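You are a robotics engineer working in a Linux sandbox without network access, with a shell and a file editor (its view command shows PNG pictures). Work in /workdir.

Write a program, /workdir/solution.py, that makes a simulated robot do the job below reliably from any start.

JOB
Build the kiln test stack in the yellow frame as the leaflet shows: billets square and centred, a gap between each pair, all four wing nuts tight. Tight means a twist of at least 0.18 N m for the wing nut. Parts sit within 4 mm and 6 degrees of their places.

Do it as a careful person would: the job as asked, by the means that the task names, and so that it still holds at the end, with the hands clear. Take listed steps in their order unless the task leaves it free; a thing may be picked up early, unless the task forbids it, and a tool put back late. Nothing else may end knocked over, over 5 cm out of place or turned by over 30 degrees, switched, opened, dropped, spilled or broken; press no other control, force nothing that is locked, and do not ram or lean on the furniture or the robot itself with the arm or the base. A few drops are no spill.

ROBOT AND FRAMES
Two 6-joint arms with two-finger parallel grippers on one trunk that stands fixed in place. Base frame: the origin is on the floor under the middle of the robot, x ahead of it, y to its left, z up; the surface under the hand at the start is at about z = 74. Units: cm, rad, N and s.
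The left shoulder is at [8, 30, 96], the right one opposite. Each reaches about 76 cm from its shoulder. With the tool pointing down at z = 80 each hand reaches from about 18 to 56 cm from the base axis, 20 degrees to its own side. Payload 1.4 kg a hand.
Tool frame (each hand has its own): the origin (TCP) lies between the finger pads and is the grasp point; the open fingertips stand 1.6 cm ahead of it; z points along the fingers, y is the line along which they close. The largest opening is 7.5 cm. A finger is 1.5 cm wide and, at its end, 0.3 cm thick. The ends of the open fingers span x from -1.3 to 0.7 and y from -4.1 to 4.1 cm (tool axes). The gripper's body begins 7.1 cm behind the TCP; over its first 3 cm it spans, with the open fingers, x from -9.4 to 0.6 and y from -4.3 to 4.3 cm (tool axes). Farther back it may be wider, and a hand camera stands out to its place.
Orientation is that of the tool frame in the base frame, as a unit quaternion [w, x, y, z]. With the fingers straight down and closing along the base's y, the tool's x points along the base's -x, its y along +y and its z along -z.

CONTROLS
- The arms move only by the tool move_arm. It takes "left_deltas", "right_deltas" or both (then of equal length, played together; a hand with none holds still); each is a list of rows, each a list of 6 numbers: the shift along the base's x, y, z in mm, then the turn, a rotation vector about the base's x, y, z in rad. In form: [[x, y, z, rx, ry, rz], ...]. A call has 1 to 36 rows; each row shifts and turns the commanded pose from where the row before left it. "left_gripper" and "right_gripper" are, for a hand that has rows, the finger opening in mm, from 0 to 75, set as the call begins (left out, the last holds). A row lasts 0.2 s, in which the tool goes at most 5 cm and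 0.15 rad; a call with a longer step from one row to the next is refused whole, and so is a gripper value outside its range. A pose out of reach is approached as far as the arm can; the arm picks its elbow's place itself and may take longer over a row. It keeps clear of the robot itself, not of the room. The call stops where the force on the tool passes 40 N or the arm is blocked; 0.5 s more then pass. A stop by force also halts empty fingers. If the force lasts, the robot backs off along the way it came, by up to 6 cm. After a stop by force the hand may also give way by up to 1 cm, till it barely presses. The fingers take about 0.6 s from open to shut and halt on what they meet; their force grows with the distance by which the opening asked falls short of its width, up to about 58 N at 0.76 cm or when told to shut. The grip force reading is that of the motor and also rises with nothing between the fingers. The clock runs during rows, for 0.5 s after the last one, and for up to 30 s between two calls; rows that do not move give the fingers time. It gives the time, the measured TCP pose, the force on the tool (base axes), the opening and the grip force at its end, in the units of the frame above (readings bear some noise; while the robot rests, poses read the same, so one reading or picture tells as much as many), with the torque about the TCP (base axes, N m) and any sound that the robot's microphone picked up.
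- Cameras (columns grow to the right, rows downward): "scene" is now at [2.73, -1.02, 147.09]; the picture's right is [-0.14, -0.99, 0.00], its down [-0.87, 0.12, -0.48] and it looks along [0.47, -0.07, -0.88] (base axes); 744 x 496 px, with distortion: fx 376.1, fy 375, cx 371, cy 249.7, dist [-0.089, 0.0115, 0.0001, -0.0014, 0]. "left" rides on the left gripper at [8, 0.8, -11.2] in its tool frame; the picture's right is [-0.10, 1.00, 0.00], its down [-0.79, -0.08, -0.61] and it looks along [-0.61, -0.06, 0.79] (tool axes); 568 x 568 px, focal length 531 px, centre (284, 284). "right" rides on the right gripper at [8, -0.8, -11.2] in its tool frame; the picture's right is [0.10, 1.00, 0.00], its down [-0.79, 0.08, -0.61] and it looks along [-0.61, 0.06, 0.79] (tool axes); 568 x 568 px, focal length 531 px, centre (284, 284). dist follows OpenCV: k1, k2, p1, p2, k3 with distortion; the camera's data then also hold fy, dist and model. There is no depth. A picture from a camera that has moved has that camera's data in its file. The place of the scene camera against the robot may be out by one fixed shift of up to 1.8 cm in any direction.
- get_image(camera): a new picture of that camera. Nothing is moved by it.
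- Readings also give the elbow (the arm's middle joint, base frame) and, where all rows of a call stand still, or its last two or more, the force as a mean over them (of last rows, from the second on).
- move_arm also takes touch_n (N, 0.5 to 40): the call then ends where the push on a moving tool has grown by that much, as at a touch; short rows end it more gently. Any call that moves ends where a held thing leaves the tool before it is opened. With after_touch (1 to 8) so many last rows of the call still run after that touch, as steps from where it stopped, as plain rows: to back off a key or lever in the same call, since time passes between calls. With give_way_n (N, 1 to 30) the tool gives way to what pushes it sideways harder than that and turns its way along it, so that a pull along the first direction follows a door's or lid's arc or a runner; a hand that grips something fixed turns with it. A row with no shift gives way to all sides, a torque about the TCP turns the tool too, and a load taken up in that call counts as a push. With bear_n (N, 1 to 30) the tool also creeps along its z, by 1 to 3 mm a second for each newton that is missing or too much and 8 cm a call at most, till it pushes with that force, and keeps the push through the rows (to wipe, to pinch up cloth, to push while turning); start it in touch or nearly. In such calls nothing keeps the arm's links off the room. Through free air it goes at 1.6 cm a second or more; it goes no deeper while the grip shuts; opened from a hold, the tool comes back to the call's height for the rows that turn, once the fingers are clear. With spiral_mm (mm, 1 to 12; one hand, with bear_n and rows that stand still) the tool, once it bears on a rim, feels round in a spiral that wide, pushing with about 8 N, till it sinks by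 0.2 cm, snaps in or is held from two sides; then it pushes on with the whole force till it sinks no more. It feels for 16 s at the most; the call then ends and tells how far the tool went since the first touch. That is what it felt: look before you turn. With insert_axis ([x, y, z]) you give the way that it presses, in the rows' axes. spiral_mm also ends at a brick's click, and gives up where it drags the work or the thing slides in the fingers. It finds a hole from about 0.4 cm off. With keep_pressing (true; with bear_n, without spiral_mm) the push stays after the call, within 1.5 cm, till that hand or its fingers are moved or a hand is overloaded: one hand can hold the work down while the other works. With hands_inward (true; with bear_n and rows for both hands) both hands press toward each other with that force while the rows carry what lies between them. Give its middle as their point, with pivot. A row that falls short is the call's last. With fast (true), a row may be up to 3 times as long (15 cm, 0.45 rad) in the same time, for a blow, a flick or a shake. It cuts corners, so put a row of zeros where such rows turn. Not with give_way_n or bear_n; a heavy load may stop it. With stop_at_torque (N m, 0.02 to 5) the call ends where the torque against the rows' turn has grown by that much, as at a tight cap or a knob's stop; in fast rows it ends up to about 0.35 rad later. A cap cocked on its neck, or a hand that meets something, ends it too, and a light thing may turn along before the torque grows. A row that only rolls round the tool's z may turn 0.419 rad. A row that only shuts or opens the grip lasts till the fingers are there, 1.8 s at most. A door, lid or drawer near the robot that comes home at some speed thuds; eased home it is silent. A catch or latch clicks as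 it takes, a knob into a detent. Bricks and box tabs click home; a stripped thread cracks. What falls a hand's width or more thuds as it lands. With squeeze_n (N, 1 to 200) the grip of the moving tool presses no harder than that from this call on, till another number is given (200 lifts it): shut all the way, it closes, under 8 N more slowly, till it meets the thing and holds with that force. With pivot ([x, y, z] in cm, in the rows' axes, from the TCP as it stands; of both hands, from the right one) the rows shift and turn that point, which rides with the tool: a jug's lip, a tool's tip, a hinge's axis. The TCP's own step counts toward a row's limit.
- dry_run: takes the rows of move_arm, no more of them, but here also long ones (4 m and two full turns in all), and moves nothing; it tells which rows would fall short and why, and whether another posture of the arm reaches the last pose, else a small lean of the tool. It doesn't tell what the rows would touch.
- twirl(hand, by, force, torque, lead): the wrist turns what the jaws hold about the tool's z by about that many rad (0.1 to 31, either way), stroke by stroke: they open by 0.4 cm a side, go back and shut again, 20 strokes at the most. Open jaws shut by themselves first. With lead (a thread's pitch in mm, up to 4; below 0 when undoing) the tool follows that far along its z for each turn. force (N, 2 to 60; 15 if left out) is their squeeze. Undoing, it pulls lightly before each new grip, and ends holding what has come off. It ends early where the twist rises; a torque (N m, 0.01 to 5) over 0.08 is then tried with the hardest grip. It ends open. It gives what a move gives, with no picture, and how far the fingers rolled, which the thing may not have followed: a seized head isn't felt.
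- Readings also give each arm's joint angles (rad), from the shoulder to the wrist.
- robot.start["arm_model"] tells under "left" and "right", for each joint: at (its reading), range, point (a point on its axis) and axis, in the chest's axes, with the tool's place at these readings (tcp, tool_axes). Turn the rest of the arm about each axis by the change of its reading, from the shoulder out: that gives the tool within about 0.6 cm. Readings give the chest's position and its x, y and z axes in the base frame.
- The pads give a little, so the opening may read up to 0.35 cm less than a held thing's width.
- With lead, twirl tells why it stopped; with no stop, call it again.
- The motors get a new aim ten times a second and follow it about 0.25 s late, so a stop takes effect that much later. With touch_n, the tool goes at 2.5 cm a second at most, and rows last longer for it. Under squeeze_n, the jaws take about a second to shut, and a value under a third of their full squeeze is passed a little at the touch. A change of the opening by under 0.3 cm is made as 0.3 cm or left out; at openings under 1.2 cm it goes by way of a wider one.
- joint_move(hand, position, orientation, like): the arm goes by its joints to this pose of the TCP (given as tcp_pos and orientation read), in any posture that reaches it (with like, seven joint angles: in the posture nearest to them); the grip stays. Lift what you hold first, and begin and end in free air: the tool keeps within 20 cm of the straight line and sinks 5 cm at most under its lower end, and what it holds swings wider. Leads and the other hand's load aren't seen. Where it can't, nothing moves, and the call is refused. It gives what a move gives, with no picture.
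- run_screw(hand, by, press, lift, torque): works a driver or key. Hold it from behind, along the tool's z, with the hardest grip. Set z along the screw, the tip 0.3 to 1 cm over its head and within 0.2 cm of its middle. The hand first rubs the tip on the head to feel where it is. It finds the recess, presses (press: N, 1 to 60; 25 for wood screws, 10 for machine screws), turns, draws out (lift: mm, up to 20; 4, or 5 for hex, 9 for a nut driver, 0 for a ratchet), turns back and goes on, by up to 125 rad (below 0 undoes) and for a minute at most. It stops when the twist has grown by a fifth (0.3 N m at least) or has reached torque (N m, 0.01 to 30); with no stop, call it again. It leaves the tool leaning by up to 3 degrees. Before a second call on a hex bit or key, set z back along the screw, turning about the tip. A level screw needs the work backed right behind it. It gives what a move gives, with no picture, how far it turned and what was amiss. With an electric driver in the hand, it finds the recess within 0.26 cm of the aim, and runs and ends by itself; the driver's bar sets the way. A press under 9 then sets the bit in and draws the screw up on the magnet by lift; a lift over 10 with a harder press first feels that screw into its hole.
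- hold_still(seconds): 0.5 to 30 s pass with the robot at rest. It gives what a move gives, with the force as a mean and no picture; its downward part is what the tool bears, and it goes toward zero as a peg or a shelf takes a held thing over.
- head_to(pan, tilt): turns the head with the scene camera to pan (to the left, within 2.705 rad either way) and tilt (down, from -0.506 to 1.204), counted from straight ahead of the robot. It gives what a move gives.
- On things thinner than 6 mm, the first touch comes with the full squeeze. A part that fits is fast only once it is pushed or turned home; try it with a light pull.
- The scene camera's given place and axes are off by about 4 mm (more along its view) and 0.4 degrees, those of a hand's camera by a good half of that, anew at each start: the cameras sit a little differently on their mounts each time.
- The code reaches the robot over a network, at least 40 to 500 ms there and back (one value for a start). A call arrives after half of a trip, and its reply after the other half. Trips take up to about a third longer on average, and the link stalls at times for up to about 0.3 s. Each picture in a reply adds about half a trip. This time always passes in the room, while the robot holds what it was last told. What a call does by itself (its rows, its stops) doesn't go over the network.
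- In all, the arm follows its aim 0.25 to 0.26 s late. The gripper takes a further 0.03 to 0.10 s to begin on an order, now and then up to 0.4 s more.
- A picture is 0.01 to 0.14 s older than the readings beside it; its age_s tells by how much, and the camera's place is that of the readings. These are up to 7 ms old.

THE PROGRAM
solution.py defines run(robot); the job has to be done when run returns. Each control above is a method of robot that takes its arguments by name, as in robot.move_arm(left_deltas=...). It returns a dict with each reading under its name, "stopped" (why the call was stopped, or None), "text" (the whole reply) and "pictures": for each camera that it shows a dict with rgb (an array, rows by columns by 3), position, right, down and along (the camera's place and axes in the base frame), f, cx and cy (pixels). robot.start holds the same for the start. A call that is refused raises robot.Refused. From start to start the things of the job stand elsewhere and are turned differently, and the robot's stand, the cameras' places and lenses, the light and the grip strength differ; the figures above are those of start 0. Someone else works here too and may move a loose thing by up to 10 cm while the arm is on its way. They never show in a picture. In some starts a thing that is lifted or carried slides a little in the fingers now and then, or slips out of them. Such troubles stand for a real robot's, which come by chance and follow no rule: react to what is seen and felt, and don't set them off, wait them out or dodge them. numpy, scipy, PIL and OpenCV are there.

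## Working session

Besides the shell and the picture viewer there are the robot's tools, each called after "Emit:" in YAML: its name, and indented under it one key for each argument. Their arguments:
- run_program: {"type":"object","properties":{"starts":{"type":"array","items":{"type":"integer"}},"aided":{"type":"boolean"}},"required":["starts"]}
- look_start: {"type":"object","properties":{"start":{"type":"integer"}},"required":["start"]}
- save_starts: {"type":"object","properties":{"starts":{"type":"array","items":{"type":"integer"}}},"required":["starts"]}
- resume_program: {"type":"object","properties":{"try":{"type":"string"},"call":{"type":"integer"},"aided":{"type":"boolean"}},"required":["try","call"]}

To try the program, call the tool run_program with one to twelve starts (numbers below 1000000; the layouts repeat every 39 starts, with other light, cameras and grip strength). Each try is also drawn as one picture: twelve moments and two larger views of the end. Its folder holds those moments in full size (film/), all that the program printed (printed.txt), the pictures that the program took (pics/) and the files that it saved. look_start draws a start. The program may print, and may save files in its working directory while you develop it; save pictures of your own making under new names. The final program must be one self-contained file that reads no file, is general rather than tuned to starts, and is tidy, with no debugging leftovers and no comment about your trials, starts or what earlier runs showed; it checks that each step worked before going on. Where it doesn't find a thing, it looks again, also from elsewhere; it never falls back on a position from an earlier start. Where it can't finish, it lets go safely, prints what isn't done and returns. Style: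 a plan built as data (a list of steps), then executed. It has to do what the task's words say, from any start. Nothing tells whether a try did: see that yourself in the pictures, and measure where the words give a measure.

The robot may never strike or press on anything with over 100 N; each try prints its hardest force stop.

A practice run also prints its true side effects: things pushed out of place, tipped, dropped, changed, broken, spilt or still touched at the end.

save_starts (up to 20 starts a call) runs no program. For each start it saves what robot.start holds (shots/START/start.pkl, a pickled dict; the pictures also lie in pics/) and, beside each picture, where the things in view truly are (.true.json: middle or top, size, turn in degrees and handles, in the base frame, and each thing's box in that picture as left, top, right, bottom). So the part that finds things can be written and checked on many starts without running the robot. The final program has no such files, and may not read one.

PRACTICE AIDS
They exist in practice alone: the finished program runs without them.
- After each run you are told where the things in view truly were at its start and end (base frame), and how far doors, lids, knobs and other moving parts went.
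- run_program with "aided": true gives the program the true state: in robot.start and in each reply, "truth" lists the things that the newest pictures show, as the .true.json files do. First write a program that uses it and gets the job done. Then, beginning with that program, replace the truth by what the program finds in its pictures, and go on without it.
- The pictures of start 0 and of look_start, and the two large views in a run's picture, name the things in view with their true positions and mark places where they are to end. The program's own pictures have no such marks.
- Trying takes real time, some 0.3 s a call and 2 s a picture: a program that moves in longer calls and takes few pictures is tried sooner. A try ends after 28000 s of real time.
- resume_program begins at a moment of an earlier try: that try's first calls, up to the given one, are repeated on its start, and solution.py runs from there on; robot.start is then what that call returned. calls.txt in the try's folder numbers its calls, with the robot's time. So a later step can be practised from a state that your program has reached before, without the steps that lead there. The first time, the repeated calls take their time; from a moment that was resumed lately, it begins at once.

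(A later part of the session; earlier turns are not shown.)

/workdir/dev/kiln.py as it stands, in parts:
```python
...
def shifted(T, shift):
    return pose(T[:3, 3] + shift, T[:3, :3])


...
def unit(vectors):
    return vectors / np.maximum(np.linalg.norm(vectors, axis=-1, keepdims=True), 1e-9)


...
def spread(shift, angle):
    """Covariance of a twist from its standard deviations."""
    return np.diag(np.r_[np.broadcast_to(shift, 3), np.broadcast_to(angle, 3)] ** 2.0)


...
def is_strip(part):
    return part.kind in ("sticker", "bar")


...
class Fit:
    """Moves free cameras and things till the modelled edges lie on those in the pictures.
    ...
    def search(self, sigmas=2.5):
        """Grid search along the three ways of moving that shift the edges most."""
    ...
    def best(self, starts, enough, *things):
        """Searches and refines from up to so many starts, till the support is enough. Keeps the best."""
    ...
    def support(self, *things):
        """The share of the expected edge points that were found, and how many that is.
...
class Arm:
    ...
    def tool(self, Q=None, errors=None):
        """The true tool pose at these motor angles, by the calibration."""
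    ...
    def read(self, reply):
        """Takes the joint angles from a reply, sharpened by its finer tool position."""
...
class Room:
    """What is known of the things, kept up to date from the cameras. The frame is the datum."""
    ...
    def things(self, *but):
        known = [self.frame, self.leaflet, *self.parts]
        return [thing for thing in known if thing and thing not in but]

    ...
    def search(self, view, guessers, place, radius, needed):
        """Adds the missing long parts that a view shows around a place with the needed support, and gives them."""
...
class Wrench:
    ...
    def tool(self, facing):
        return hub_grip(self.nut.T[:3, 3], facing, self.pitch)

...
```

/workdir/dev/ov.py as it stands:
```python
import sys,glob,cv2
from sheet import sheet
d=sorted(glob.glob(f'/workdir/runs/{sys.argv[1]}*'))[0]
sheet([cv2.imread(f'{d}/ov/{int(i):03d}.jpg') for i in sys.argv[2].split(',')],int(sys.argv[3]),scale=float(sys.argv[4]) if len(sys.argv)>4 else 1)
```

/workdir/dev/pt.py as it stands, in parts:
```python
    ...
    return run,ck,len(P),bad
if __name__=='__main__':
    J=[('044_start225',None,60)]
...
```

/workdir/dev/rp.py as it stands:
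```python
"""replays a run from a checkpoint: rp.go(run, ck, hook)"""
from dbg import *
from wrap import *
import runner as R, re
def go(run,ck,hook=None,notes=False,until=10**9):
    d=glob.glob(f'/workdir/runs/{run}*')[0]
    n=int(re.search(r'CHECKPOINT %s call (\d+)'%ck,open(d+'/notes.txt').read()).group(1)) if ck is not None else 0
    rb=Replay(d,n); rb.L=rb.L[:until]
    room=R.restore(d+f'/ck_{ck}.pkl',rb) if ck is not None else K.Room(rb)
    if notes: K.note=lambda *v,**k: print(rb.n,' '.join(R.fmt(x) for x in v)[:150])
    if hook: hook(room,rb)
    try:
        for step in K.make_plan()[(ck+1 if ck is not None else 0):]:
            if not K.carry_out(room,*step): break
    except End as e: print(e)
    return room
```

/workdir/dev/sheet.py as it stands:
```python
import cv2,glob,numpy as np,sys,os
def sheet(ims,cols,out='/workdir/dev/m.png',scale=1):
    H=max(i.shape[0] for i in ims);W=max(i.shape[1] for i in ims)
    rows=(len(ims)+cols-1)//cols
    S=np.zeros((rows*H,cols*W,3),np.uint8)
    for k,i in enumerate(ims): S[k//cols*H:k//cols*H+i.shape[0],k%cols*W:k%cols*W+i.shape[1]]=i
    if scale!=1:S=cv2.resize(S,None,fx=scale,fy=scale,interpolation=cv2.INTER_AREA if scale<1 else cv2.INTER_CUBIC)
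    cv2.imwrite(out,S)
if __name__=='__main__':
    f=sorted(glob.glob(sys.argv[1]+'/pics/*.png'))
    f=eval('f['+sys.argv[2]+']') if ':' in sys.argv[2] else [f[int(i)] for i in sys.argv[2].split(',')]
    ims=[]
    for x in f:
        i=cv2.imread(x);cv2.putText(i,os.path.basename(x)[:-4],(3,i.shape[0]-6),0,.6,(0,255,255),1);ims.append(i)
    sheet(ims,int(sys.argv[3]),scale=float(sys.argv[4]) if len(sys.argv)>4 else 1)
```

View /workdir/dev/m.png

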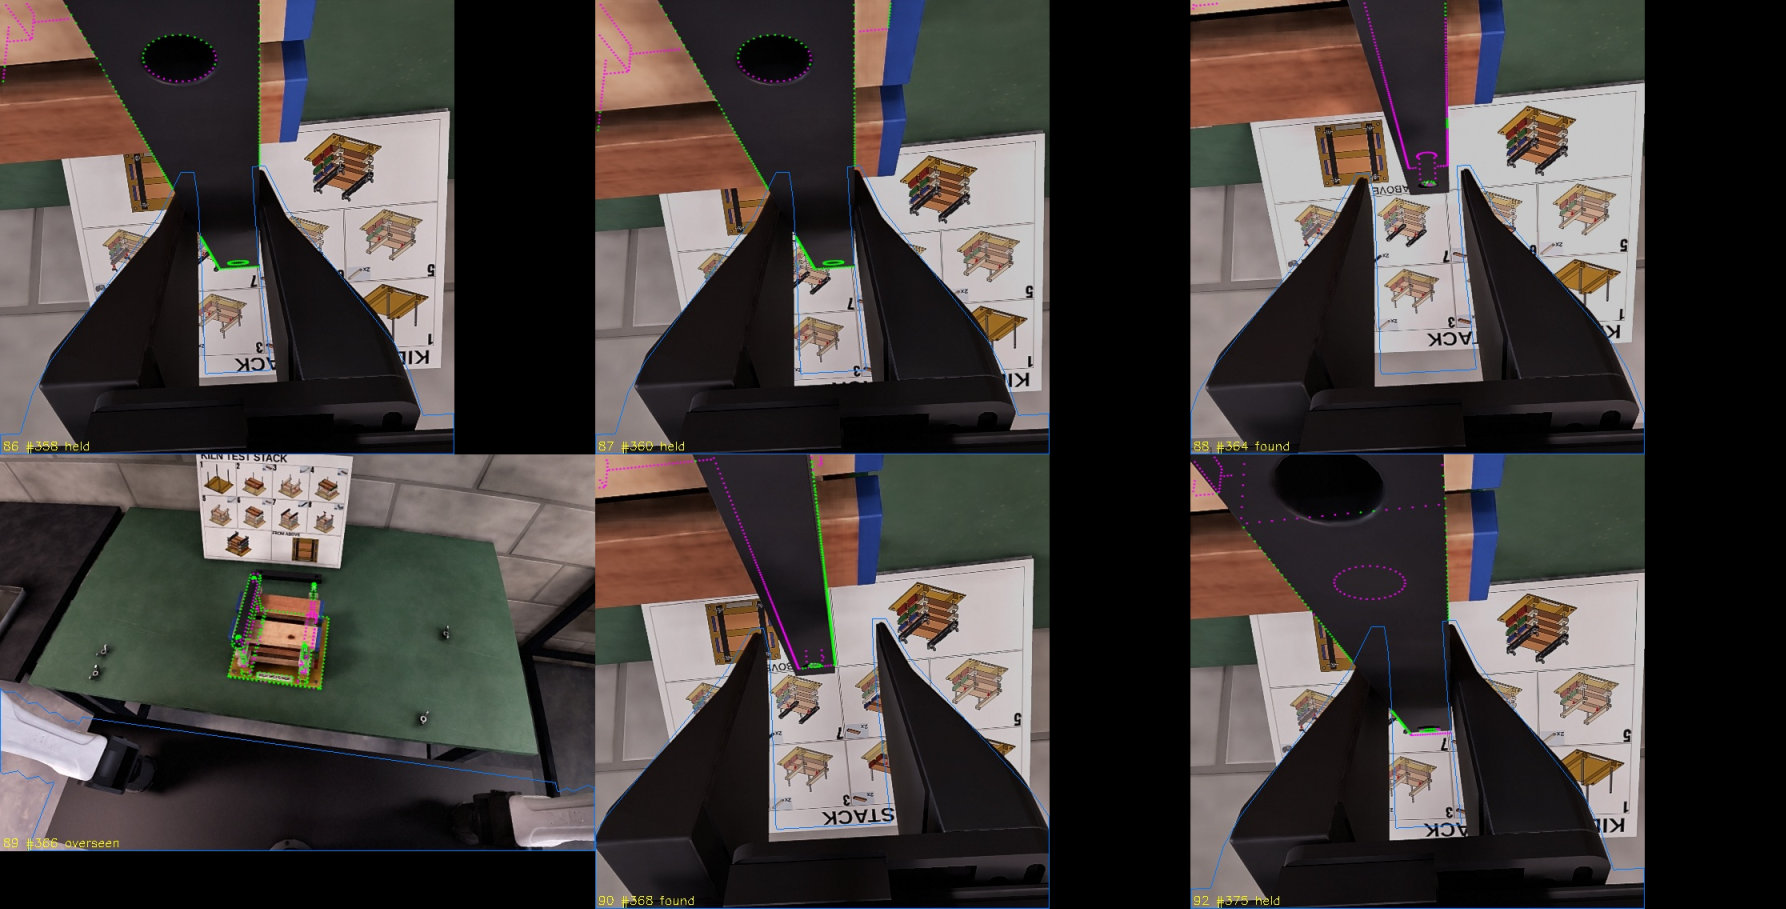

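```bash
cd /workdir/dev; python ov.py 045_start235 88,93,94,95,96,98 3 0.8; grep -E "^(38[6-9]|39[0-9]|40[0-9]|41[0-6]) fit" ../runs/045_start235/notes.txt | cut -c1-120; cat > /tmp/s.py <<'E'
import glob,re
for f in sorted(glob.glob('/workdir/runs/04[0-5]_*/notes.txt')):
    L=[l.split() for l in open(f)]; step=''
    for i,w in enumerate(L):
        if w[1]=='STEP': step=w[-1]
        if w[1]=='down' and step in('bar','sticker') and float(w[4])>0.65:
            nxt=[x for x in L[i+1:i+9] if x[1] in('placed','down','hung','TROUBLE')][:1]
            print(f[14:26],step,' '.join(w),'->',' '.join(nxt[0][1:]) if nxt else '')
E
python /tmp/s.py
```

```text
386 fit right (frame bar) 0.71 206 2.58 [0.01 -0.01 -0.05 | -0.1 -0.0 -0.0]
402 fit right (bar) 0.92 179 0.01 [-0.00 -0.00 0.00 | 0.0 -0.0 -0.0]
404 fit right (bar) 0.99 187 0.01 [-0.00 0.00 0.00 | 0.0 -0.0 0.0]
040_start200 sticker 288 down [-0.12 0.07 8.87 | -0.7 -2.2 -0.1] [0.20 1.00 0.70] -> down [0.01 -0.09 -0.03 | 0.1 0.2 -0.0] [-0.20 0.60 5.00]
040_start200 bar 565 down [0.19 -0.07 1.37 | -0.2 -1.1 -0.2] [-4.40 0.50 9.30] -> placed bar [0.39 0.03 -0.13] 0.66
040_start201 sticker 90 down [0.11 -0.18 7.94 | -2.4 -3.2 -0.0] [-9.30 6.00 31.10] -> down [0.10 0.21 6.83 | -0.4 -0.1 0.2] [0.20 -1.10 -1.00]
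040_start201 sticker 93 down [0.10 0.21 6.83 | -0.4 -0.1 0.2] [0.20 -1.10 -1.00] -> down [-0.16 -0.16 0.57 | -0.6 0.5 -0.2] [-0.10 0.20 0.20]
040_start203 bar 315 down [0.18 0.04 1.21 | 0.2 -1.3 0.1] [-5.20 -0.30 5.60] -> placed bar [0.31 0.04 -0.05] 0.67
040_start205 bar 330 down [-0.06 -0.08 1.44 | -0.6 -0.8 -0.5] [0.80 0.60 4.50] -> placed bar [0.28 -0.02 -0.13] 0.35
040_start206 bar 381 down [0.10 0.16 1.42 | 0.1 -1.0 -0.2] [-2.70 -0.20 9.50] -> placed bar [0.30 0.05 -0.04] 0.03
043_start209 sticker 90 down [-0.10 0.03 0.70 | 0.5 -0.3 0.2] [1.30 -0.40 0.00] -> placed sticker [-0.22 -0.06 0.16] 0.11
043_start211 bar 424 down [0.16 0.05 1.22 | -0.2 -1.2 -0.0] [-5.10 -0.90 7.00] -> placed bar [0.28 0.09 -0.11] 0.23
043_start211 bar 456 down [0.18 0.07 1.36 | -0.1 -0.9 -0.2] [-7.10 -0.10 11.70] -> placed bar [-0.03 -0.02 -0.05] 0.50
043_start218 bar 381 down [0.18 0.16 1.46 | -0.2 -0.9 0.1] [-2.20 0.10 7.10] -> placed bar [0.91 -0.23 0.00] 0.10
043_start242 sticker 212 down [0.26 0.02 5.04 | -0.2 -2.2 -0.1] [-2.10 0.30 2.00] -> down [0.05 0.02 4.50 | -0.4 -0.5 -0.1] [-1.00 0.00 -0.20]
043_start242 sticker 215 down [0.05 0.02 4.50 | -0.4 -0.5 -0.1] [-1.00 0.00 -0.20] -> down [0.17 0.17 0.04 | 0.0 -0.2 0.4] [-0.30 0.50 1.00]
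043_start242 bar 287 down [0.07 0.11 1.23 | -0.2 -1.2 -0.0] [-6.80 -1.10 7.00] -> placed bar [0.29 0.02 -0.03] 0.10
044_start220 sticker 266 down [-0.04 -0.01 0.76 | -0.6 -0.6 0.0] [1.30 -0.40 0.10] -> placed sticker [-0.01 0.02 -0.02] 0.22
044_start221 bar 470 down [0.21 0.08 1.38 | -0.0 -0.4 -0.0] [-2.40 -0.90 7.30] -> placed bar [1.01 -0.15 0.00] 0.04
044_start222 sticker 109 down [-0.07 0.10 8.97 | -1.5 -1.8 -0.2] [-0.10 0.50 0.40] -> down [0.05 0.11 8.99 | -2.7 -3.5 0.1] [-1.40 0.20 0.00]
044_start222 sticker 112 down [0.05 0.11 8.99 | -2.7 -3.5 0.1] [-1.40 0.20 0.00] -> down [0.21 0.14 9.04 | -2.3 -5.1 0.0] [-1.00 -0.30 -0.10]
044_start222 sticker 115 down [0.21 0.14 9.04 | -2.3 -5.1 0.0] [-1.00 -0.30 -0.10] -> down [0.18 0.13 9.01 | -1.6 -5.4 -0.0] [0.80 -0.50 0.20]
044_start222 sticker 118 down [0.18 0.13 9.01 | -1.6 -5.4 -0.0] [0.80 -0.50 0.20] -> down [0.18 0.10 9.03 | -0.3 -5.9 -0.3] [-0.90 -0.10 0.00]
044_start222 sticker 121 down [0.18 0.10 9.03 | -0.3 -5.9 -0.3] [-0.90 -0.10 0.00] -> down [0.24 0.17 9.11 | 0.6 -6.9 0.0] [0.20 0.50 -0.30]
044_start222 sticker 124 down [0.24 0.17 9.11 | 0.6 -6.9 0.0] [0.20 0.50 -0.30] -> TROUBLE thread on a sticker the sticker sticks on the rods
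044_start222 bar 344 down [0.27 0.05 0.78 | -0.4 -1.2 -0.1] [-4.30 -0.40 4.40] -> placed bar [0.45 0.02 -0.11] 0.36
044_start222 bar 372 down [0.09 0.09 1.20 | -0.2 -1.1 -0.0] [-5.00 -0.60 7.30] -> placed bar [0.18 0.05 -0.07] 0.71
044_start224 sticker 97 down [-0.11 -0.01 9.08 | 0.9 -1.6 0.1] [-0.30 0.10 -0.70] -> down [0.04 -0.07 0.73 | 0.5 -0.5 -0.1] [-0.50 -0.50 0.10]
044_start224 sticker 100 down [0.04 -0.07 0.73 | 0.5 -0.5 -0.1] [-0.50 -0.50 0.10] -> placed sticker [-0.02 0.05 0.12] 0.24
044_start224 bar 356 down [0.11 -0.10 1.28 | 0.1 -1.2 0.0] [-4.10 1.50 5.30] -> placed bar [0.16 -0.00 0.05] 0.32
044_start226 bar 414 down [-0.03 0.18 0.92 | 0.6 -0.9 0.2] [-0.60 -0.20 -0.50] -> placed bar [0.42 0.19 -0.05] 0.27
044_start227 bar 424 down [0.22 0.12 1.36 | -0.1 -1.2 0.1] [-5.90 -0.60 10.70] -> placed bar [0.57 0.10 1.34] 0.06
044_start228 bar 367 down [0.23 0.10 1.20 | -0.2 -1.0 -0.0] [-5.50 -0.20 8.20] -> placed bar [0.43 0.04 -0.09] 0.44
045_start231 bar 400 down [0.11 0.09 0.66 | 0.3 -1.2 0.1] [0.90 0.30 -1.30] -> placed bar [0.04 0.08 -0.05] 0.17
045_start235 bar 871 down [0.31 -0.03 1.37 | -0.2 -1.3 -0.4] [-2.80 0.10 10.80] -> placed bar [0.56 -0.08 -0.16] 0.28
045_start235 bar 1332 down [0.22 -0.03 0.72 | -0.3 -0.6 -0.2] [-4.90 0.20 4.10] -> placed bar [0.71 -0.07 -0.17] 0.04
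045_start236 bar 361 down [0.16 0.02 1.43 | 0.1 -0.9 0.0] [-5.40 0.30 10.70] -> placed bar [0.90 0.29 0.00] 0.23
045_start237 bar 394 down [0.07 0.06 1.28 | -0.2 -0.9 -0.0] [-4.60 -1.30 6.90] -> placed bar [0.06 -0.01 0.03] 0.59
045_start238 sticker 121 down [-0.13 -0.12 8.97 | -0.4 0.3 0.1] [-2.00 -1.20 0.40] -> hung [-1.90 -1.83]
045_start238 sticker 226 down [0.32 0.14 4.68 | -0.9 -3.4 0.1] [-4.40 2.70 15.10] -> hung [-1.96 -1.95]
045_start238 bar 330 down [0.15 0.07 1.38 | -0.1 -0.6 -0.1] [-4.90 -1.50 11.80] -> placed bar [-0.05 -0.17 -0.02] 0.16
```

View /workdir/dev/m.png

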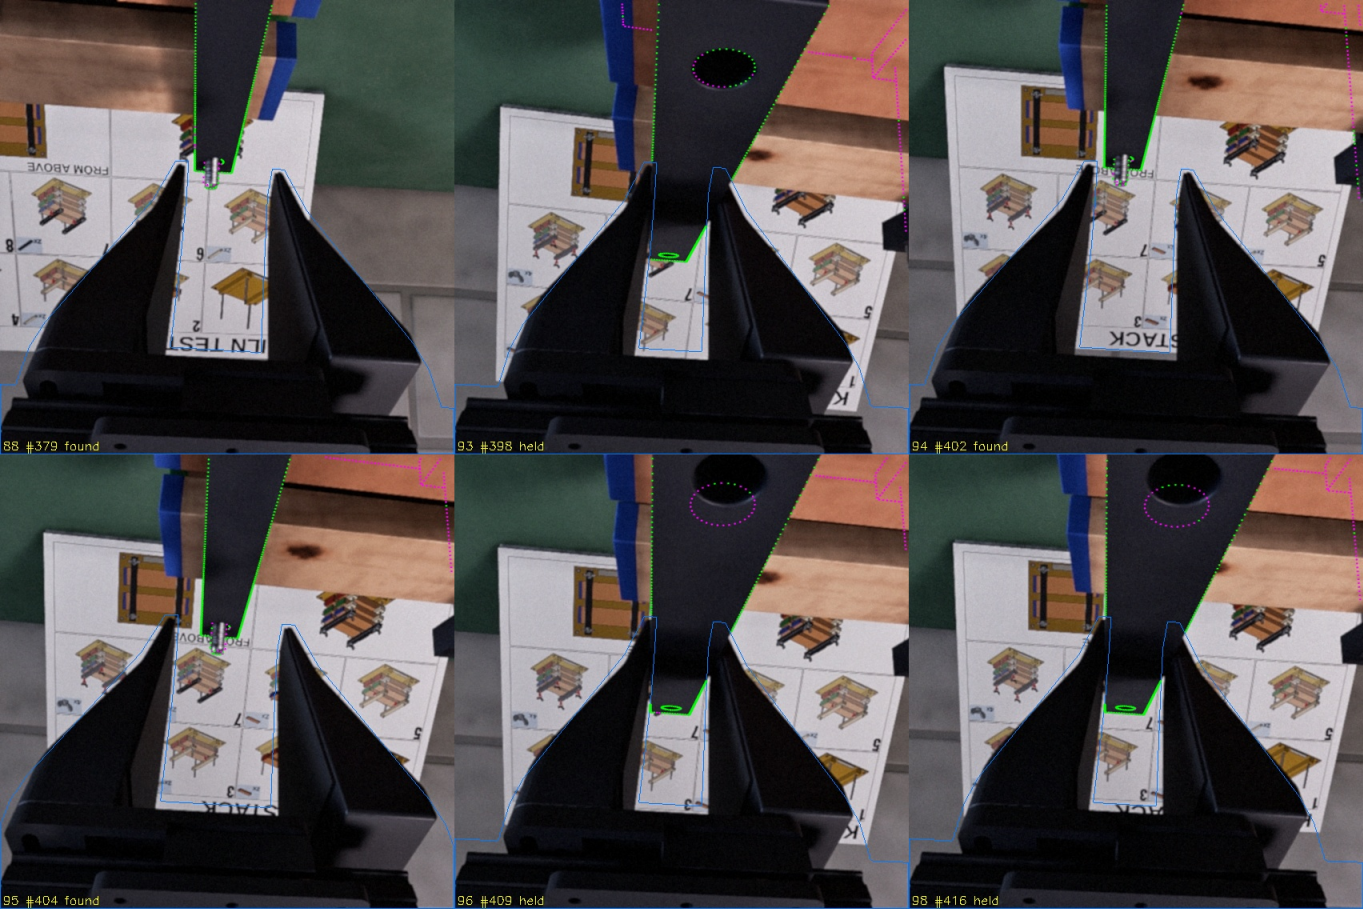

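```bash
cd /workdir; cat src/c_vision.py; sed -n 1,200p src/b_shapes.py
```

```text
# ---------------------------------------------------------------- pictures

class View:
    """A picture with the pose of its camera and a mask of what the robot hides in it."""

    def __init__(self, picture):
        self.rgb = np.asarray(picture["rgb"], np.float32)
        axes = np.array([picture["right"], picture["down"], picture["along"]]).T
        self.T = pose(picture["position"], Rotation.from_matrix(axes).as_matrix())
        self.focal = np.array([picture["f"], picture.get("fy", picture["f"])])
        self.centre = np.array([picture["cx"], picture["cy"]]) - 0.5
        self.dist = np.array(picture.get("dist", np.zeros(5)), float)
        self.hidden = np.zeros(self.rgb.shape[:2], np.uint8)
        self.smooth = cv2.GaussianBlur(self.rgb, (0, 0), 0.7)
        self.floor = 0.15 * float(np.percentile(self.rgb, 90))
        self.edge_maps, self.materials = {}, {}

    def project(self, points):
        local = carry(inverse(self.T), points)
        xy = local[..., :2] / np.maximum(local[..., 2:], 0.5)
        if self.dist.any():
            k1, k2, p1, p2, k3 = self.dist
            x, y = xy[..., 0], xy[..., 1]
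            r2 = np.minimum(x * x + y * y, 2.5)
            radial = 1 + r2 * (k1 + r2 * (k2 + r2 * k3))
            xy = np.stack([x * radial + 2 * p1 * x * y + p2 * (r2 + 2 * x * x),
                           y * radial + p1 * (r2 + 2 * y * y) + 2 * p2 * x * y], -1)
        return xy * self.focal + self.centre

    def rays(self, pixels):
        xy = (np.asarray(pixels, float).reshape(-1, 1, 2) - self.centre) / self.focal
        xy = cv2.undistortPoints(xy, np.eye(3), self.dist).reshape(-1, 2)
        return np.c_[xy, np.ones(len(xy))] @ self.T[:3, :3].T

    def on_level(self, pixels, z):
        rays, eye = self.rays(pixels), self.T[:3, 3]
        return eye + rays * ((z - eye[2]) / np.minimum(rays[:, 2:], -1e-3))

    def shows(self, points, margin=3):
        pixels = self.project(points)
        limit = np.array(self.hidden.shape[::-1]) - 1 - margin
        inside = ((pixels >= margin) & (pixels <= limit)).all(-1)
        inside &= (points - self.T[:3, 3]) @ self.T[:3, 2] > 2
        return inside & (look_up(self.hidden, pixels) == 0)

    def paint(self, mask, corners):
        """Marks in a mask what the convex body with these corners covers."""
        if ((corners - self.T[:3, 3]) @ self.T[:3, 2]).max() > 1:
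            cv2.fillConvexPoly(mask, cv2.convexHull(np.rint(self.project(corners)).astype(np.int32)), 1)

    def covered_by(self, things):
        """A mask of what some things cover."""
        mask = np.zeros_like(self.hidden)
        for thing in things:
            for solid in thing.shape.solids:
                self.paint(mask, carry(thing.T, list(itertools.product(*solid.T))))
        return mask

    def pixel_motion(self, points):
        """How the pixels of these points move as the points move (N x 2 x 3)."""
        here = self.project(points)
        return np.stack([(self.project(points + 0.01 * axis) - here) / 0.01 for axis in (X, Y, Z)], -1)

    def edge_map(self, blur):
        """Edge direction as a doubled angle, scaled from 0 (no edge) to 1 (clear edge)."""
        if blur not in self.edge_maps:
            if blur == 0:
                tone = np.log(self.smooth + self.floor)
                gx, gy = (cv2.Sobel(tone, cv2.CV_32F, *order, scale=0.125) for order in ((1, 0), (0, 1)))
                xx, yy, xy = (gx * gx).sum(2), (gy * gy).sum(2), (gx * gy).sum(2)
                found = np.dstack([xx - yy, 2 * xy]) / (xx + yy + 0.07 ** 2)[..., None]
                found[self.hidden > 0] = 0
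            else:
                found = cv2.GaussianBlur(self.edge_map(0), (0, 0), blur)
            self.edge_maps[blur] = found
        return self.edge_maps[blur]


def look_up(image, pixels):
    columns = np.clip(np.rint(pixels[..., 0]).astype(int), 0, image.shape[1] - 1)
    rows = np.clip(np.rint(pixels[..., 1]).astype(int), 0, image.shape[0] - 1)
    return image[rows, columns]


def interpolate(image, pixels):
    pixels = pixels.astype(np.float32)
    return cv2.remap(image, pixels[..., 0], pixels[..., 1], cv2.INTER_LINEAR, borderMode=cv2.BORDER_REPLICATE)


# ---------------------------------------------------------------- fitting shapes to edges

def sliding(thing, along, across, angle):
    """Covariance of a thing that may slide and turn on a level support."""
    axes = np.kron(np.eye(2), turn(Z * yaw_of(thing.T)))
    return axes @ spread((along, across, 0), (0, 0, angle)) @ axes.T


def is_upright(part):
    return part.T[2, 2] > 0.9


def spinning(thing, angle, axis=2):
    """Covariance of a thing that may turn about one of its own axes."""
    twist = np.r_[0, 0, 0, angle * thing.T[:3, axis]]
    return np.outer(twist, twist)


def moving(shift):
    """Covariance of a thing that may be off by about this shift, either way."""
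    twist = np.r_[shift, 0, 0, 0]
    return np.outer(twist, twist)


def rocking(nut):
    """Covariance of a resting nut's lean: on its side it can roll and nod."""
    return (spinning(nut, 0.1) + spinning(nut, 0.04, 0)) * (not is_upright(nut))


class Edges:
    """The edge points of one thing that a view should show."""

    def __init__(self, view, thing, others, spacing=5.0):
        eye = view.T[:3, 3]
        local_eye = carry(inverse(thing.T), eye)
        step = spacing * max(norm(local_eye), 8.0) / view.focal[0]
        points, tangents = thing.shape.outline(local_eye, step)
        points, tangents = carry(thing.T, points), tangents @ thing.T[:3, :3].T
        keep = view.shows(points)
        for other in {thing, *others}:
            keep[keep] = ~other.covers(eye, points[keep], 0.0 if other is thing else 0.08)
        self.view, self.thing, self.points = view, thing, points[keep]
        self.crosswise = np.abs(tangents[keep] @ thing.T[:3, 0]) < 0.7
        self.pixels = view.project(self.points)
        self.motion = view.pixel_motion(self.points)
        self.along = unit(np.einsum("nij,nj->ni", self.motion, tangents[keep]))
        self.across = self.along[:, ::-1] * [1, -1]

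    def jacobian(self, nodes):
        """Pixel motion per twist of each free camera or thing (N x 2 x 6 per node)."""
        result = np.zeros((len(self.points), 2, 6 * len(nodes)))
        for i, node in enumerate(nodes):
            sign = 1 if node is self.thing else -1 if node is self.view else 0
            if sign:
                arm = self.points - node.T[:3, 3]
                result[:, :, 6 * i:6 * i + 3] = sign * self.motion
                result[:, :, 6 * i + 3:6 * i + 6] = sign * np.cross(arm[:, None, :], self.motion)
        return result

    def agreement(self, blur, moves=0.0):
        """How well the picture's edges run along these, for each set of pixel moves."""
        nx, ny = self.across.T
        found = look_up(self.view.edge_map(blur), self.pixels + moves)
        return found[..., 0] * (nx * nx - ny * ny) + found[..., 1] * 2 * nx * ny

    def measure(self, reach):
        """Offset across each edge point to the picture's nearby edge, and its trust."""
        if not len(self.points):
            return np.zeros(0), np.zeros(0)
        offsets = np.arange(-reach - 1.5, reach + 1.6, 0.5)
        line = self.pixels[:, None] + offsets[None, :, None] * self.across[:, None]
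        colours = sum(interpolate(self.view.smooth, line + side * self.along[:, None]) for side in (-1, 0, 1)) / 3
        slope = np.linalg.norm(colours[:, 2:] - colours[:, :-2], axis=2)
        contrast = slope / (colours[:, 1:-1].mean(2) + self.view.floor)
        before, middle, after = slope[:, :-2], slope[:, 1:-1], slope[:, 2:]
        trust = contrast[:, 1:-1] ** 2 / (contrast[:, 1:-1] ** 2 + 0.08 ** 2)
        trust *= (middle >= before) & (middle > after)
        appeal = trust * np.sqrt(middle) * np.exp(-0.5 * (offsets[2:-2] / (0.7 * reach)) ** 2)
        pick = np.arange(len(line)), appeal.argmax(1)
        bend = np.minimum(before[pick] - 2 * middle[pick] + after[pick], -1e-6)
        fraction = np.clip(0.25 * (before[pick] - after[pick]) / bend, -0.25, 0.25)
        return offsets[2:-2][pick[1]] + fraction, trust[pick]


class Fit:
    """Moves free cameras and things till the modelled edges lie on those in the pictures.

    free maps each camera or thing that may move to the covariance of its present pose.
    """

    def __init__(self, views, things, free, screens=(), spacing=5.0):
        self.views, self.things, self.spacing = views, things, spacing
        self.screens = [*things, *screens]
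        self.nodes = list(free)
        self.start = [node.T.copy() for node in self.nodes]
        size = 6 * len(free)
        self.prior = np.zeros((size, size))
        for i, covariance in enumerate(free.values()):
            self.prior[6 * i:6 * i + 6, 6 * i:6 * i + 6] = covariance + 1e-10 * np.eye(6)
        self.matched, self.covariance = {}, self.prior
        self.due = {thing: np.zeros(2) for thing in things}
        for edges in self.edges(spacing):
            self.due[edges.thing] += len(edges.points), edges.crosswise.sum()

    def edges(self, spacing):
        return [Edges(view, thing, self.screens, spacing) for view in self.views for thing in self.things]

    def moved(self):
        return np.concatenate([twist_between(T, node.T) for T, node in zip(self.start, self.nodes)])

    def move(self, twists):
        for node, twist in zip(self.nodes, twists.reshape(-1, 6)):
            node.T = nudged(node.T, twist)

    def search(self, sigmas=2.5):
        """Grid search along the three ways of moving that shift the edges most."""
        root = np.linalg.cholesky(self.prior)
        limit = None
        while limit is None or limit > 2:
            sets = [edges for edges in self.edges(2 * self.spacing) if len(edges.points)]
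            if not sets:
                break
            jacobians = [edges.jacobian(self.nodes) @ root for edges in sets]
            normal = np.vstack([np.einsum("ni,nij->nj", e.across, j) for e, j in zip(sets, jacobians)])
            power, ways = np.linalg.eigh(normal.T @ normal / len(normal))
            pixels, ways = np.sqrt(np.maximum(power[-3:], 1e-9)), ways[:, -3:]
            reach = np.minimum(sigmas * pixels, limit or np.inf)
            pitch = max(1.0, (np.prod(np.maximum(reach, reach.max() / 8)) / 700) ** (1 / 3))
            axes = [np.arange(-int(r / pitch), int(r / pitch) + 1) * pitch / p for r, p in zip(reach, pixels)]
            grid = np.stack(np.meshgrid(*axes), -1).reshape(-1, 3) @ ways.T
            blur = round(0.7 * pitch, 0)
            score = sum(e.agreement(blur, np.einsum("nij,gj->gni", j, grid, optimize=True)).sum(1)
                        for e, j in zip(sets, jacobians))
            total = grid + np.linalg.solve(root, self.moved())
            self.move(root @ grid[np.argmax(score * np.exp(-0.01 * (total ** 2).sum(1)))])
            limit = min(2.5 * pitch, 0.6 * reach.max()) if pitch > 1 else 0
        return self

    def refine(self, reaches=(6, 4, 3, 2, 1.5)):
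        stiffness = np.linalg.inv(self.prior)
        for reach in reaches:
            sets = self.edges(self.spacing)
            measured = [edges.measure(reach) for edges in sets]
            offset, trust = (np.concatenate(part) for part in zip(*measured))
            rows = np.vstack([np.einsum("ni,nij->nj", e.across, e.jacobian(self.nodes)) for e in sets])
            step, moved = np.zeros(len(stiffness)), self.moved()
            for scale in (reach, reach / 2, reach / 3):
                weight = trust / (1 + ((offset - rows @ step) / scale) ** 2) ** 2 / 1.5 ** 2
                information = rows.T @ (rows * weight[:, None])
                step = np.linalg.solve(information + stiffness, rows.T @ (weight * offset) - stiffness @ moved)
            self.move(step)
        self.matched = {thing: np.zeros(4) for thing in self.things}
        for edges, (offset, trust) in zip(sets, measured):
            found = (trust > 0.3) & (np.abs(offset) < 1.2)
            self.matched[edges.thing] += found.sum(), len(found), found[edges.crosswise].sum(), edges.crosswise.sum()
        self.covariance = np.linalg.inv(information + stiffness)
        return self

    def best(self, starts, enough, *things):
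        """Searches and refines from up to so many starts, till the support is enough. Keeps the best."""
        random, root = np.random.default_rng(0), np.linalg.cholesky(self.prior)
        results = []
        for start in range(starts):
            for node, T in zip(self.nodes, self.start):
                node.T = T
            if start:
                self.move(root @ random.normal(0, 1, len(root)))
            support, _ = self.search(3).refine().support(*things)
            surprise = norm(np.linalg.solve(root, self.moved())) ** 2
            results.append((support - 0.002 * surprise, [node.T for node in self.nodes], self.matched, self.covariance))
            if results[-1][0] > enough:
                break
        _, poses, self.matched, self.covariance = max(results, key=lambda result: result[0])
        for node, T in zip(self.nodes, poses):
            node.T = T
        return self

    def support(self, *things):
        """The share of the expected edge points that were found, and how many that is.

        The long edges of a part that has slid along itself still fit, so its ends must show too.
        Edges that the fit has moved out of sight are still expected."""
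        things = things or self.things
        found, expected, found_across, expected_across = sum(self.matched[thing] for thing in things)
        expected, expected_across = np.maximum((expected, expected_across), 0.85 * sum(self.due[thing] for thing in things))
        return min(found / max(expected, 1), 0.25 + (found_across + 3) / (expected_across + 3)), int(found)


# ---------------------------------------------------------------- the things of the job

TABLE = 74.0
PLATE = (10.5, 11.5, 0.6)           # half length, half width, thickness
RAIL = (9.8, 1.1, 2.6)              # half length, half width, top
LABEL = (-10.0, -8.4, 4.5)          # from x, to x, half width
ROD_X, ROD_Y, ROD_RADIUS, ROD_TOP = 8.2, 7.0, 0.4, 16.3
THREAD = 1.8
HOLE_RADIUS = 0.5
BILLET = (20.0, 5.2)
PAINT, PAINTS = 0.8, ("red", "green", "blue")
STRIP = (19.6, 2.2)
HEIGHT = {"red": 3.0, "green": 2.4, "blue": 1.8, "sticker": 1.6, "bar": 1.8, "nut": 2.2}
HUB = (0.86, 0.71, 1.04)            # radius below, radius above, height
BORE = 0.41
WING = [(0.82, 0.27), (1.7, 0.6), (2.0, 1.25), (2.0, 1.9), (1.7, 2.2), (1.22, 2.1), (0.71, 1.04)]
WING_HALF = 0.2
NUT_SPAN = 4.0


class Shape:
    """Boxes (two corners), upright posts (x, y, two heights, two radii), rings (x, y, z,
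    radius, side seen from), painted lines on a top face and wings (outlines in x and z)."""

    def __init__(self, boxes=(), posts=(), rings=(), lines=(), wings=()):
        self.boxes = np.array(boxes, float).reshape(-1, 2, 3)
        self.posts, self.rings, self.lines, self.wings = posts, rings, lines, wings
        bodies = [list(itertools.product(*box.T)) for box in self.boxes]
        bodies += [np.vstack([(x, y, z0) + r0 * circle(12), (x, y, z1) + r1 * circle(12)]) for x, y, z0, z1, r0, r1 in posts]
        bodies += [np.vstack([wing - WING_HALF * Y, wing + WING_HALF * Y]) for wing in wings]
        self.solids = np.array([(np.min(body, 0), np.max(body, 0)) for body in bodies])
        self.hulls = [np.unique(ConvexHull(body).equations.round(5), axis=0) for body in bodies]

    def segments(self, eye):
        for box in self.boxes:
            facing = np.array([eye < box[0], eye > box[1]])
            for axis, i, j in itertools.product(range(3), (0, 1), (0, 1)):
                u, v = (axis + 1) % 3, (axis + 2) % 3
                if facing[i, u] or facing[j, v]:
                    ends = box.copy()
                    ends[:, u], ends[:, v] = box[i, u], box[j, v]
                    yield ends
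        for x, y, z0, z1, r0, r1 in self.posts:
            side = unit(np.cross(Z, eye - (x, y, 0)))
            for sign in (-1, 1):
                yield np.array([(x, y, z0) + sign * r0 * side, (x, y, z1) + sign * r1 * side])
        for line in self.lines:
            if eye[2] > line[0][2]:
                yield np.array(line, float)
        for wing in self.wings:
            middle = np.mean(wing, 0)
            for a, b in zip(wing, wing[1:]):
                outward = np.cross(b - a, Y)
                rim_shows = (outward @ (eye - a)) * (outward @ (a - middle)) > 0
                for y in (-WING_HALF, WING_HALF):
                    if rim_shows or (eye[1] - y) * y > 0:
                        yield np.array([a + y * Y, b + y * Y])

    def outline(self, eye, step):
        """Points on the edges that face the eye, with their directions."""
        points, tangents = [], []
        for a, b in self.segments(eye):
            count = max(2, int(norm(b - a) / step))
            points.append(a + (b - a) * ((np.arange(count) + 0.5) / count)[:, None])
            tangents.append(np.tile(unit(b - a), (count, 1)))
        for x, y, z, radius, side in self.rings:
            if (eye[2] - z) * side >= 0:
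                outward = circle(max(8, int(9 * radius / step)))
                points.append((x, y, z) + radius * outward)
                tangents.append(np.cross(Z, outward))
        return np.vstack(points), np.vstack(tangents)


def block(length, width, low, high, x=0.0, y=0.0):
    return (x - length / 2, y - width / 2, low), (x + length / 2, y + width / 2, high)


def frame_shape():
    x0, x1, half = LABEL
    label = [(x0, -half, PLATE[2]), (x0, half, PLATE[2]), (x1, half, PLATE[2]), (x1, -half, PLATE[2])]
    rods = [(sx * ROD_X, sy * ROD_Y) for sx in (-1, 1) for sy in (-1, 1)]
    return Shape(
        boxes=[block(2 * PLATE[0], 2 * PLATE[1], 0, PLATE[2])]
        + [block(2 * RAIL[0], 2 * RAIL[1], PLATE[2], RAIL[2], y=side * ROD_Y) for side in (-1, 1)],
        posts=[(x, y, low, high, ROD_RADIUS, ROD_RADIUS) for x, y in rods
               for low, high in ((RAIL[2], ROD_TOP - THREAD), (ROD_TOP - THREAD, ROD_TOP - 0.1))],
        rings=[(x, y, ROD_TOP, ROD_RADIUS - 0.1, 1) for x, y in rods],
        lines=list(zip(label, label[1:] + label[:1])))


def billet_shape(height):
    x, y = BILLET[0] / 2 - PAINT, BILLET[1] / 2
    return Shape(boxes=[block(*BILLET, -height / 2, height / 2)],
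                 lines=[[(end * x, -y, height / 2), (end * x, y, height / 2)] for end in (-1, 1)])


def strip_shape(height):
    return Shape(boxes=[block(*STRIP, -height / 2, height / 2)],
                 rings=[(end * ROD_X, 0, height / 2, HOLE_RADIUS, 1) for end in (-1, 1)])


def nut_shape():
    low, high, height = HUB
    return Shape(posts=[(0, 0, 0, height, low, high)],
                 rings=[(0, 0, 0, low, 0), (0, 0, height, high, 0), (0, 0, 0, BORE, -1), (0, 0, height, BORE, 1)],
                 wings=[np.array([(side * r, 0, z) for r, z in WING]) for side in (-1, 1)])


class Fingertips:
    """The outline of both fingers' ends in the tool frame, as a hand camera sees it."""

    hulls = ()
    CORNERS = np.array([(0.57, 0.01, 1.48), (0.65, 0.26, 1.49), (-0.47, 0.01, 1.47),
                        (-1.73, 0.0, 0.05), (0.64, 0.71, -0.95), (-3.94, 0.15, -2.42)])

    def __init__(self, opening):
        self.opening = opening

    def outline(self, eye, step):
        points, tangents = [], []
        for side, (i, j, count) in itertools.product((-1, 1), ((0, 1, 4), (0, 2, 7), (2, 3, 10), (1, 4, 16), (3, 5, 8))):
            a, b = (self.CORNERS[[i, j]] + Y * self.opening / 2) * (1, side, 1)
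            points.append(a + (b - a) * ((np.arange(count) + 0.5) / count)[:, None])
            tangents.append(np.tile(unit(b - a), (count, 1)))
        return np.vstack(points), np.vstack(tangents)


SHAPES = {"frame": frame_shape(), "nut": nut_shape(),
          **{kind: billet_shape(HEIGHT[kind]) for kind in ("red", "green", "blue")},
          **{kind: strip_shape(HEIGHT[kind]) for kind in ("sticker", "bar")}}
ON_EDGE = {kind: Shape(boxes=[shape.boxes[0][:, [0, 2, 1]]]) for kind, shape in SHAPES.items() if kind not in ("frame", "nut")}
NUT_CORNERS = np.vstack([HUB[0] * circle(24), HUB[2] * Z + HUB[1] * circle(24),
                         [(side * r, y, z) for r, z in WING for side in (-1, 1) for y in (-WING_HALF, WING_HALF)]])
FINGER_ENDS = np.array([(x, y, 1.5) for x in (-0.47, 0.63) for y in (-0.27, 0.27)])     # shut, in the tool frame
NUT_ANY_WAY = Shape(boxes=[block(3.6, 3.6, 0, 2.2)])


class Thing:
    """A part, or something in the way. A long part's x runs along it, from its middle.
    A nut's origin is the middle of its underside, and its x runs along the wings."""

    def __init__(self, kind, T, shape=None):
        self.kind, self.T, self.shape = kind, T, shape or SHAPES[kind]
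        self.placed = self.fallen = False

    def distance(self, points):
        """Distance of the points from this thing, below 0 inside it."""
        local = carry(inverse(self.T), points)
        nearest = np.inf
        for low, high in self.shape.solids:
            outside = np.abs(local - (low + high) / 2) - (high - low) / 2
            inside = np.minimum(outside.max(-1), 0)
            nearest = np.minimum(nearest, np.sqrt((np.maximum(outside, 0) ** 2).sum(-1)) + inside)
        return nearest

    def covers(self, eye, points, margin=0.0):
        """Which of the points this thing hides from the eye."""
        into = inverse(self.T)
        start = carry(into, points)
        way = carry(into, eye) - start
        hidden = np.zeros(len(points), bool)
        for planes in self.shape.hulls:
            normals = planes[:, :3].T
            outside = start @ normals + planes[:, 3] + 0.01 - margin * (1 - np.abs(normals[2]))
            rate = way @ normals
            crossing = -outside / np.where(np.abs(rate) < 1e-9, 1e-9, rate)
            enter, leave = np.where(rate <= -1e-9, crossing, 0).max(1), np.where(rate > -1e-9, crossing, 1).min(1)
            hidden |= np.maximum(enter, 0) < leave
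        return hidden


def is_strip(part):
    return part.kind in ("sticker", "bar")


def width_of(part):
    return NUT_SPAN if part.kind == "nut" else 2 * part.shape.boxes[0, 1, 1]


def height_of(part):
    return HEIGHT["nut"] if part.kind == "nut" else 2 * part.shape.boxes[0, 1, 2]


def corners_of(part):
    return NUT_CORNERS if part.kind == "nut" else np.array(list(itertools.product(*part.shape.boxes[0].T)))


def is_on_edge(part):
    return part.shape is ON_EDGE.get(part.kind)


def lies_low(T):
    """Whether a part at this pose is on the table, not on the frame."""
    return T[2, 3] < TABLE + RAIL[2] + 0.4
```

```bash
cd /workdir/dev; cat dbg.py | head -30; cat > ms.py <<'E'
import sys,pickle
from rp import *
import multiprocessing as mp
def job(a):
    run,ck=a
    out=[]
    orig=K.Room.see_held
    def sh(self,arm):
        if K.is_strip(arm.held):
            look=self.look; box=[]
            def lk(arm):
                v=look(arm); box.append((v,arm.held.T.copy())); return v
            self.look=lk
            try: orig(self,arm)
            finally: del self.look
            view,expected=box[0]; part=arm.held; chosen=part.T
            closing = arm.tool()[:3, 1]; ahead = K.unit(np.cross(closing, K.Z))
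            axes = np.kron(np.eye(2), np.array([ahead, closing, np.cross(ahead, closing)]).T)
            res=[]
            for s in (0,-0.4,0.4,-0.8,0.8,-1.3,1.3):
                part.T=K.shifted(expected,s*expected[:3,0])
                prior = axes @ K.spread((0.18, 0.06, 0.18), (0.02, 0.04, 0.015)) @ axes.T
                fit=K.Fit([view],[part],{part:prior},self.things(),spacing=6).best(1,0.8)
                m=fit.matched[part]
                res.append((fit.support()[0],(part.T[:3,3]-chosen[:3,3])@ahead,m[2],m[3],part.T))
            part.T=chosen
            out.append((run,self.robot.n,part.kind,[r[:4] for r in res]))
        else: orig(self,arm)
    K.Room.see_held=sh
    d=glob.glob(f'/workdir/runs/{run}*')[0]
    m=re.search(r'CHECKPOINT %s call (\d+)'%(ck+1),open(d+'/notes.txt').read())
    n0=int(re.search(r'CHECKPOINT %s call (\d+)'%ck,open(d+'/notes.txt').read()).group(1))
    import io,contextlib
    try:
        with contextlib.redirect_stdout(io.StringIO()): go(run,ck,until=int(m.group(1)) if m else n0+100)
    except Exception as e: print(run,ck,repr(e))
    K.Room.see_held=orig
    return out
if __name__=='__main__':
    cv2.setNumThreads(1)
    jobs=[(os.path.basename(d),ck) for d in sorted(glob.glob('/workdir/runs/04[45]_*')) for ck in (3,4,8,9,13,14) if os.path.exists(d+f'/ck_{ck}.pkl')]
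    with mp.Pool(os.cpu_count()) as p: R_=sum(p.map(job,jobs,1),[])
    pickle.dump(R_,open('ms.pkl','wb')); print(len(R_))
E
nproc; time OMP_NUM_THREADS=1 OPENBLAS_NUM_THREADS=1 python ms.py 2>&1 | tail
```

```text
import pickle,json,glob,sys,time
import kiln as K
from kiln import *
from sheet import sheet
np.set_printoptions(precision=2,suppress=True,linewidth=170)
HH={'red-ended billet':('red',3.0),'green-ended billet':('green',2.4),'blue-ended billet':('blue',1.8),'drilled sticker':('sticker',1.6),'clamp bar':('bar',1.8)}
def truth_things(T):
    out=[]
    for t in T:
        if t['name'] in HH:
            k,h=HH[t['name']]
            if 'billet' in t['name']: out.append(Thing(k,flat(*t['centre'],np.radians(t['yaw']))))
            else: out.append(Thing(k,flat(*t['centre'],np.radians(t['yaw']+90))))
    return out
def shot(s):
    return pickle.load(open(f'/workdir/shots/{s}/start.pkl','rb')),json.load(open(f'/workdir/shots/{s}/pics/000_scene.true.json'))['things']
def draw(view,things,k=1,box=None,gain=None,screens=(),spacing=5,text=''):
    im=view.rgb[...,::-1]
    g=gain or min(3,200/np.percentile(im,95)); im=np.clip(im*g,0,255).astype(np.uint8)
    im=im.copy(); cs,_=cv2.findContours(view.hidden,cv2.RETR_LIST,cv2.CHAIN_APPROX_NONE); cv2.drawContours(im,cs,-1,(255,120,0),1)
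    x0,y0,x1,y1=box or (0,0,im.shape[1],im.shape[0])
    im=cv2.resize(im[y0:y1,x0:x1],None,fx=k,fy=k,interpolation=cv2.INTER_CUBIC)
    for t in things:
        e=Edges(view,t,[*things,*screens],spacing); o,tr=e.measure(1.5)
        for u,oo,tt in zip(e.pixels,o,tr):
            c=(0,255,0) if tt>.3 and abs(oo)<1.2 else (255,0,255)
            p=(u+.5-(x0,y0))*k-.5
            cv2.circle(im,tuple(np.rint(p*8).astype(int)),8 if k>1.4 else 5,c,-1,cv2.LINE_AA,3)
    cv2.putText(im,text,(3,im.shape[0]-6),0,.5,(0,255,255),1)
    return im
2
700
real	6m2.652s
user	11m29.291s
sys	0m10.645s
```

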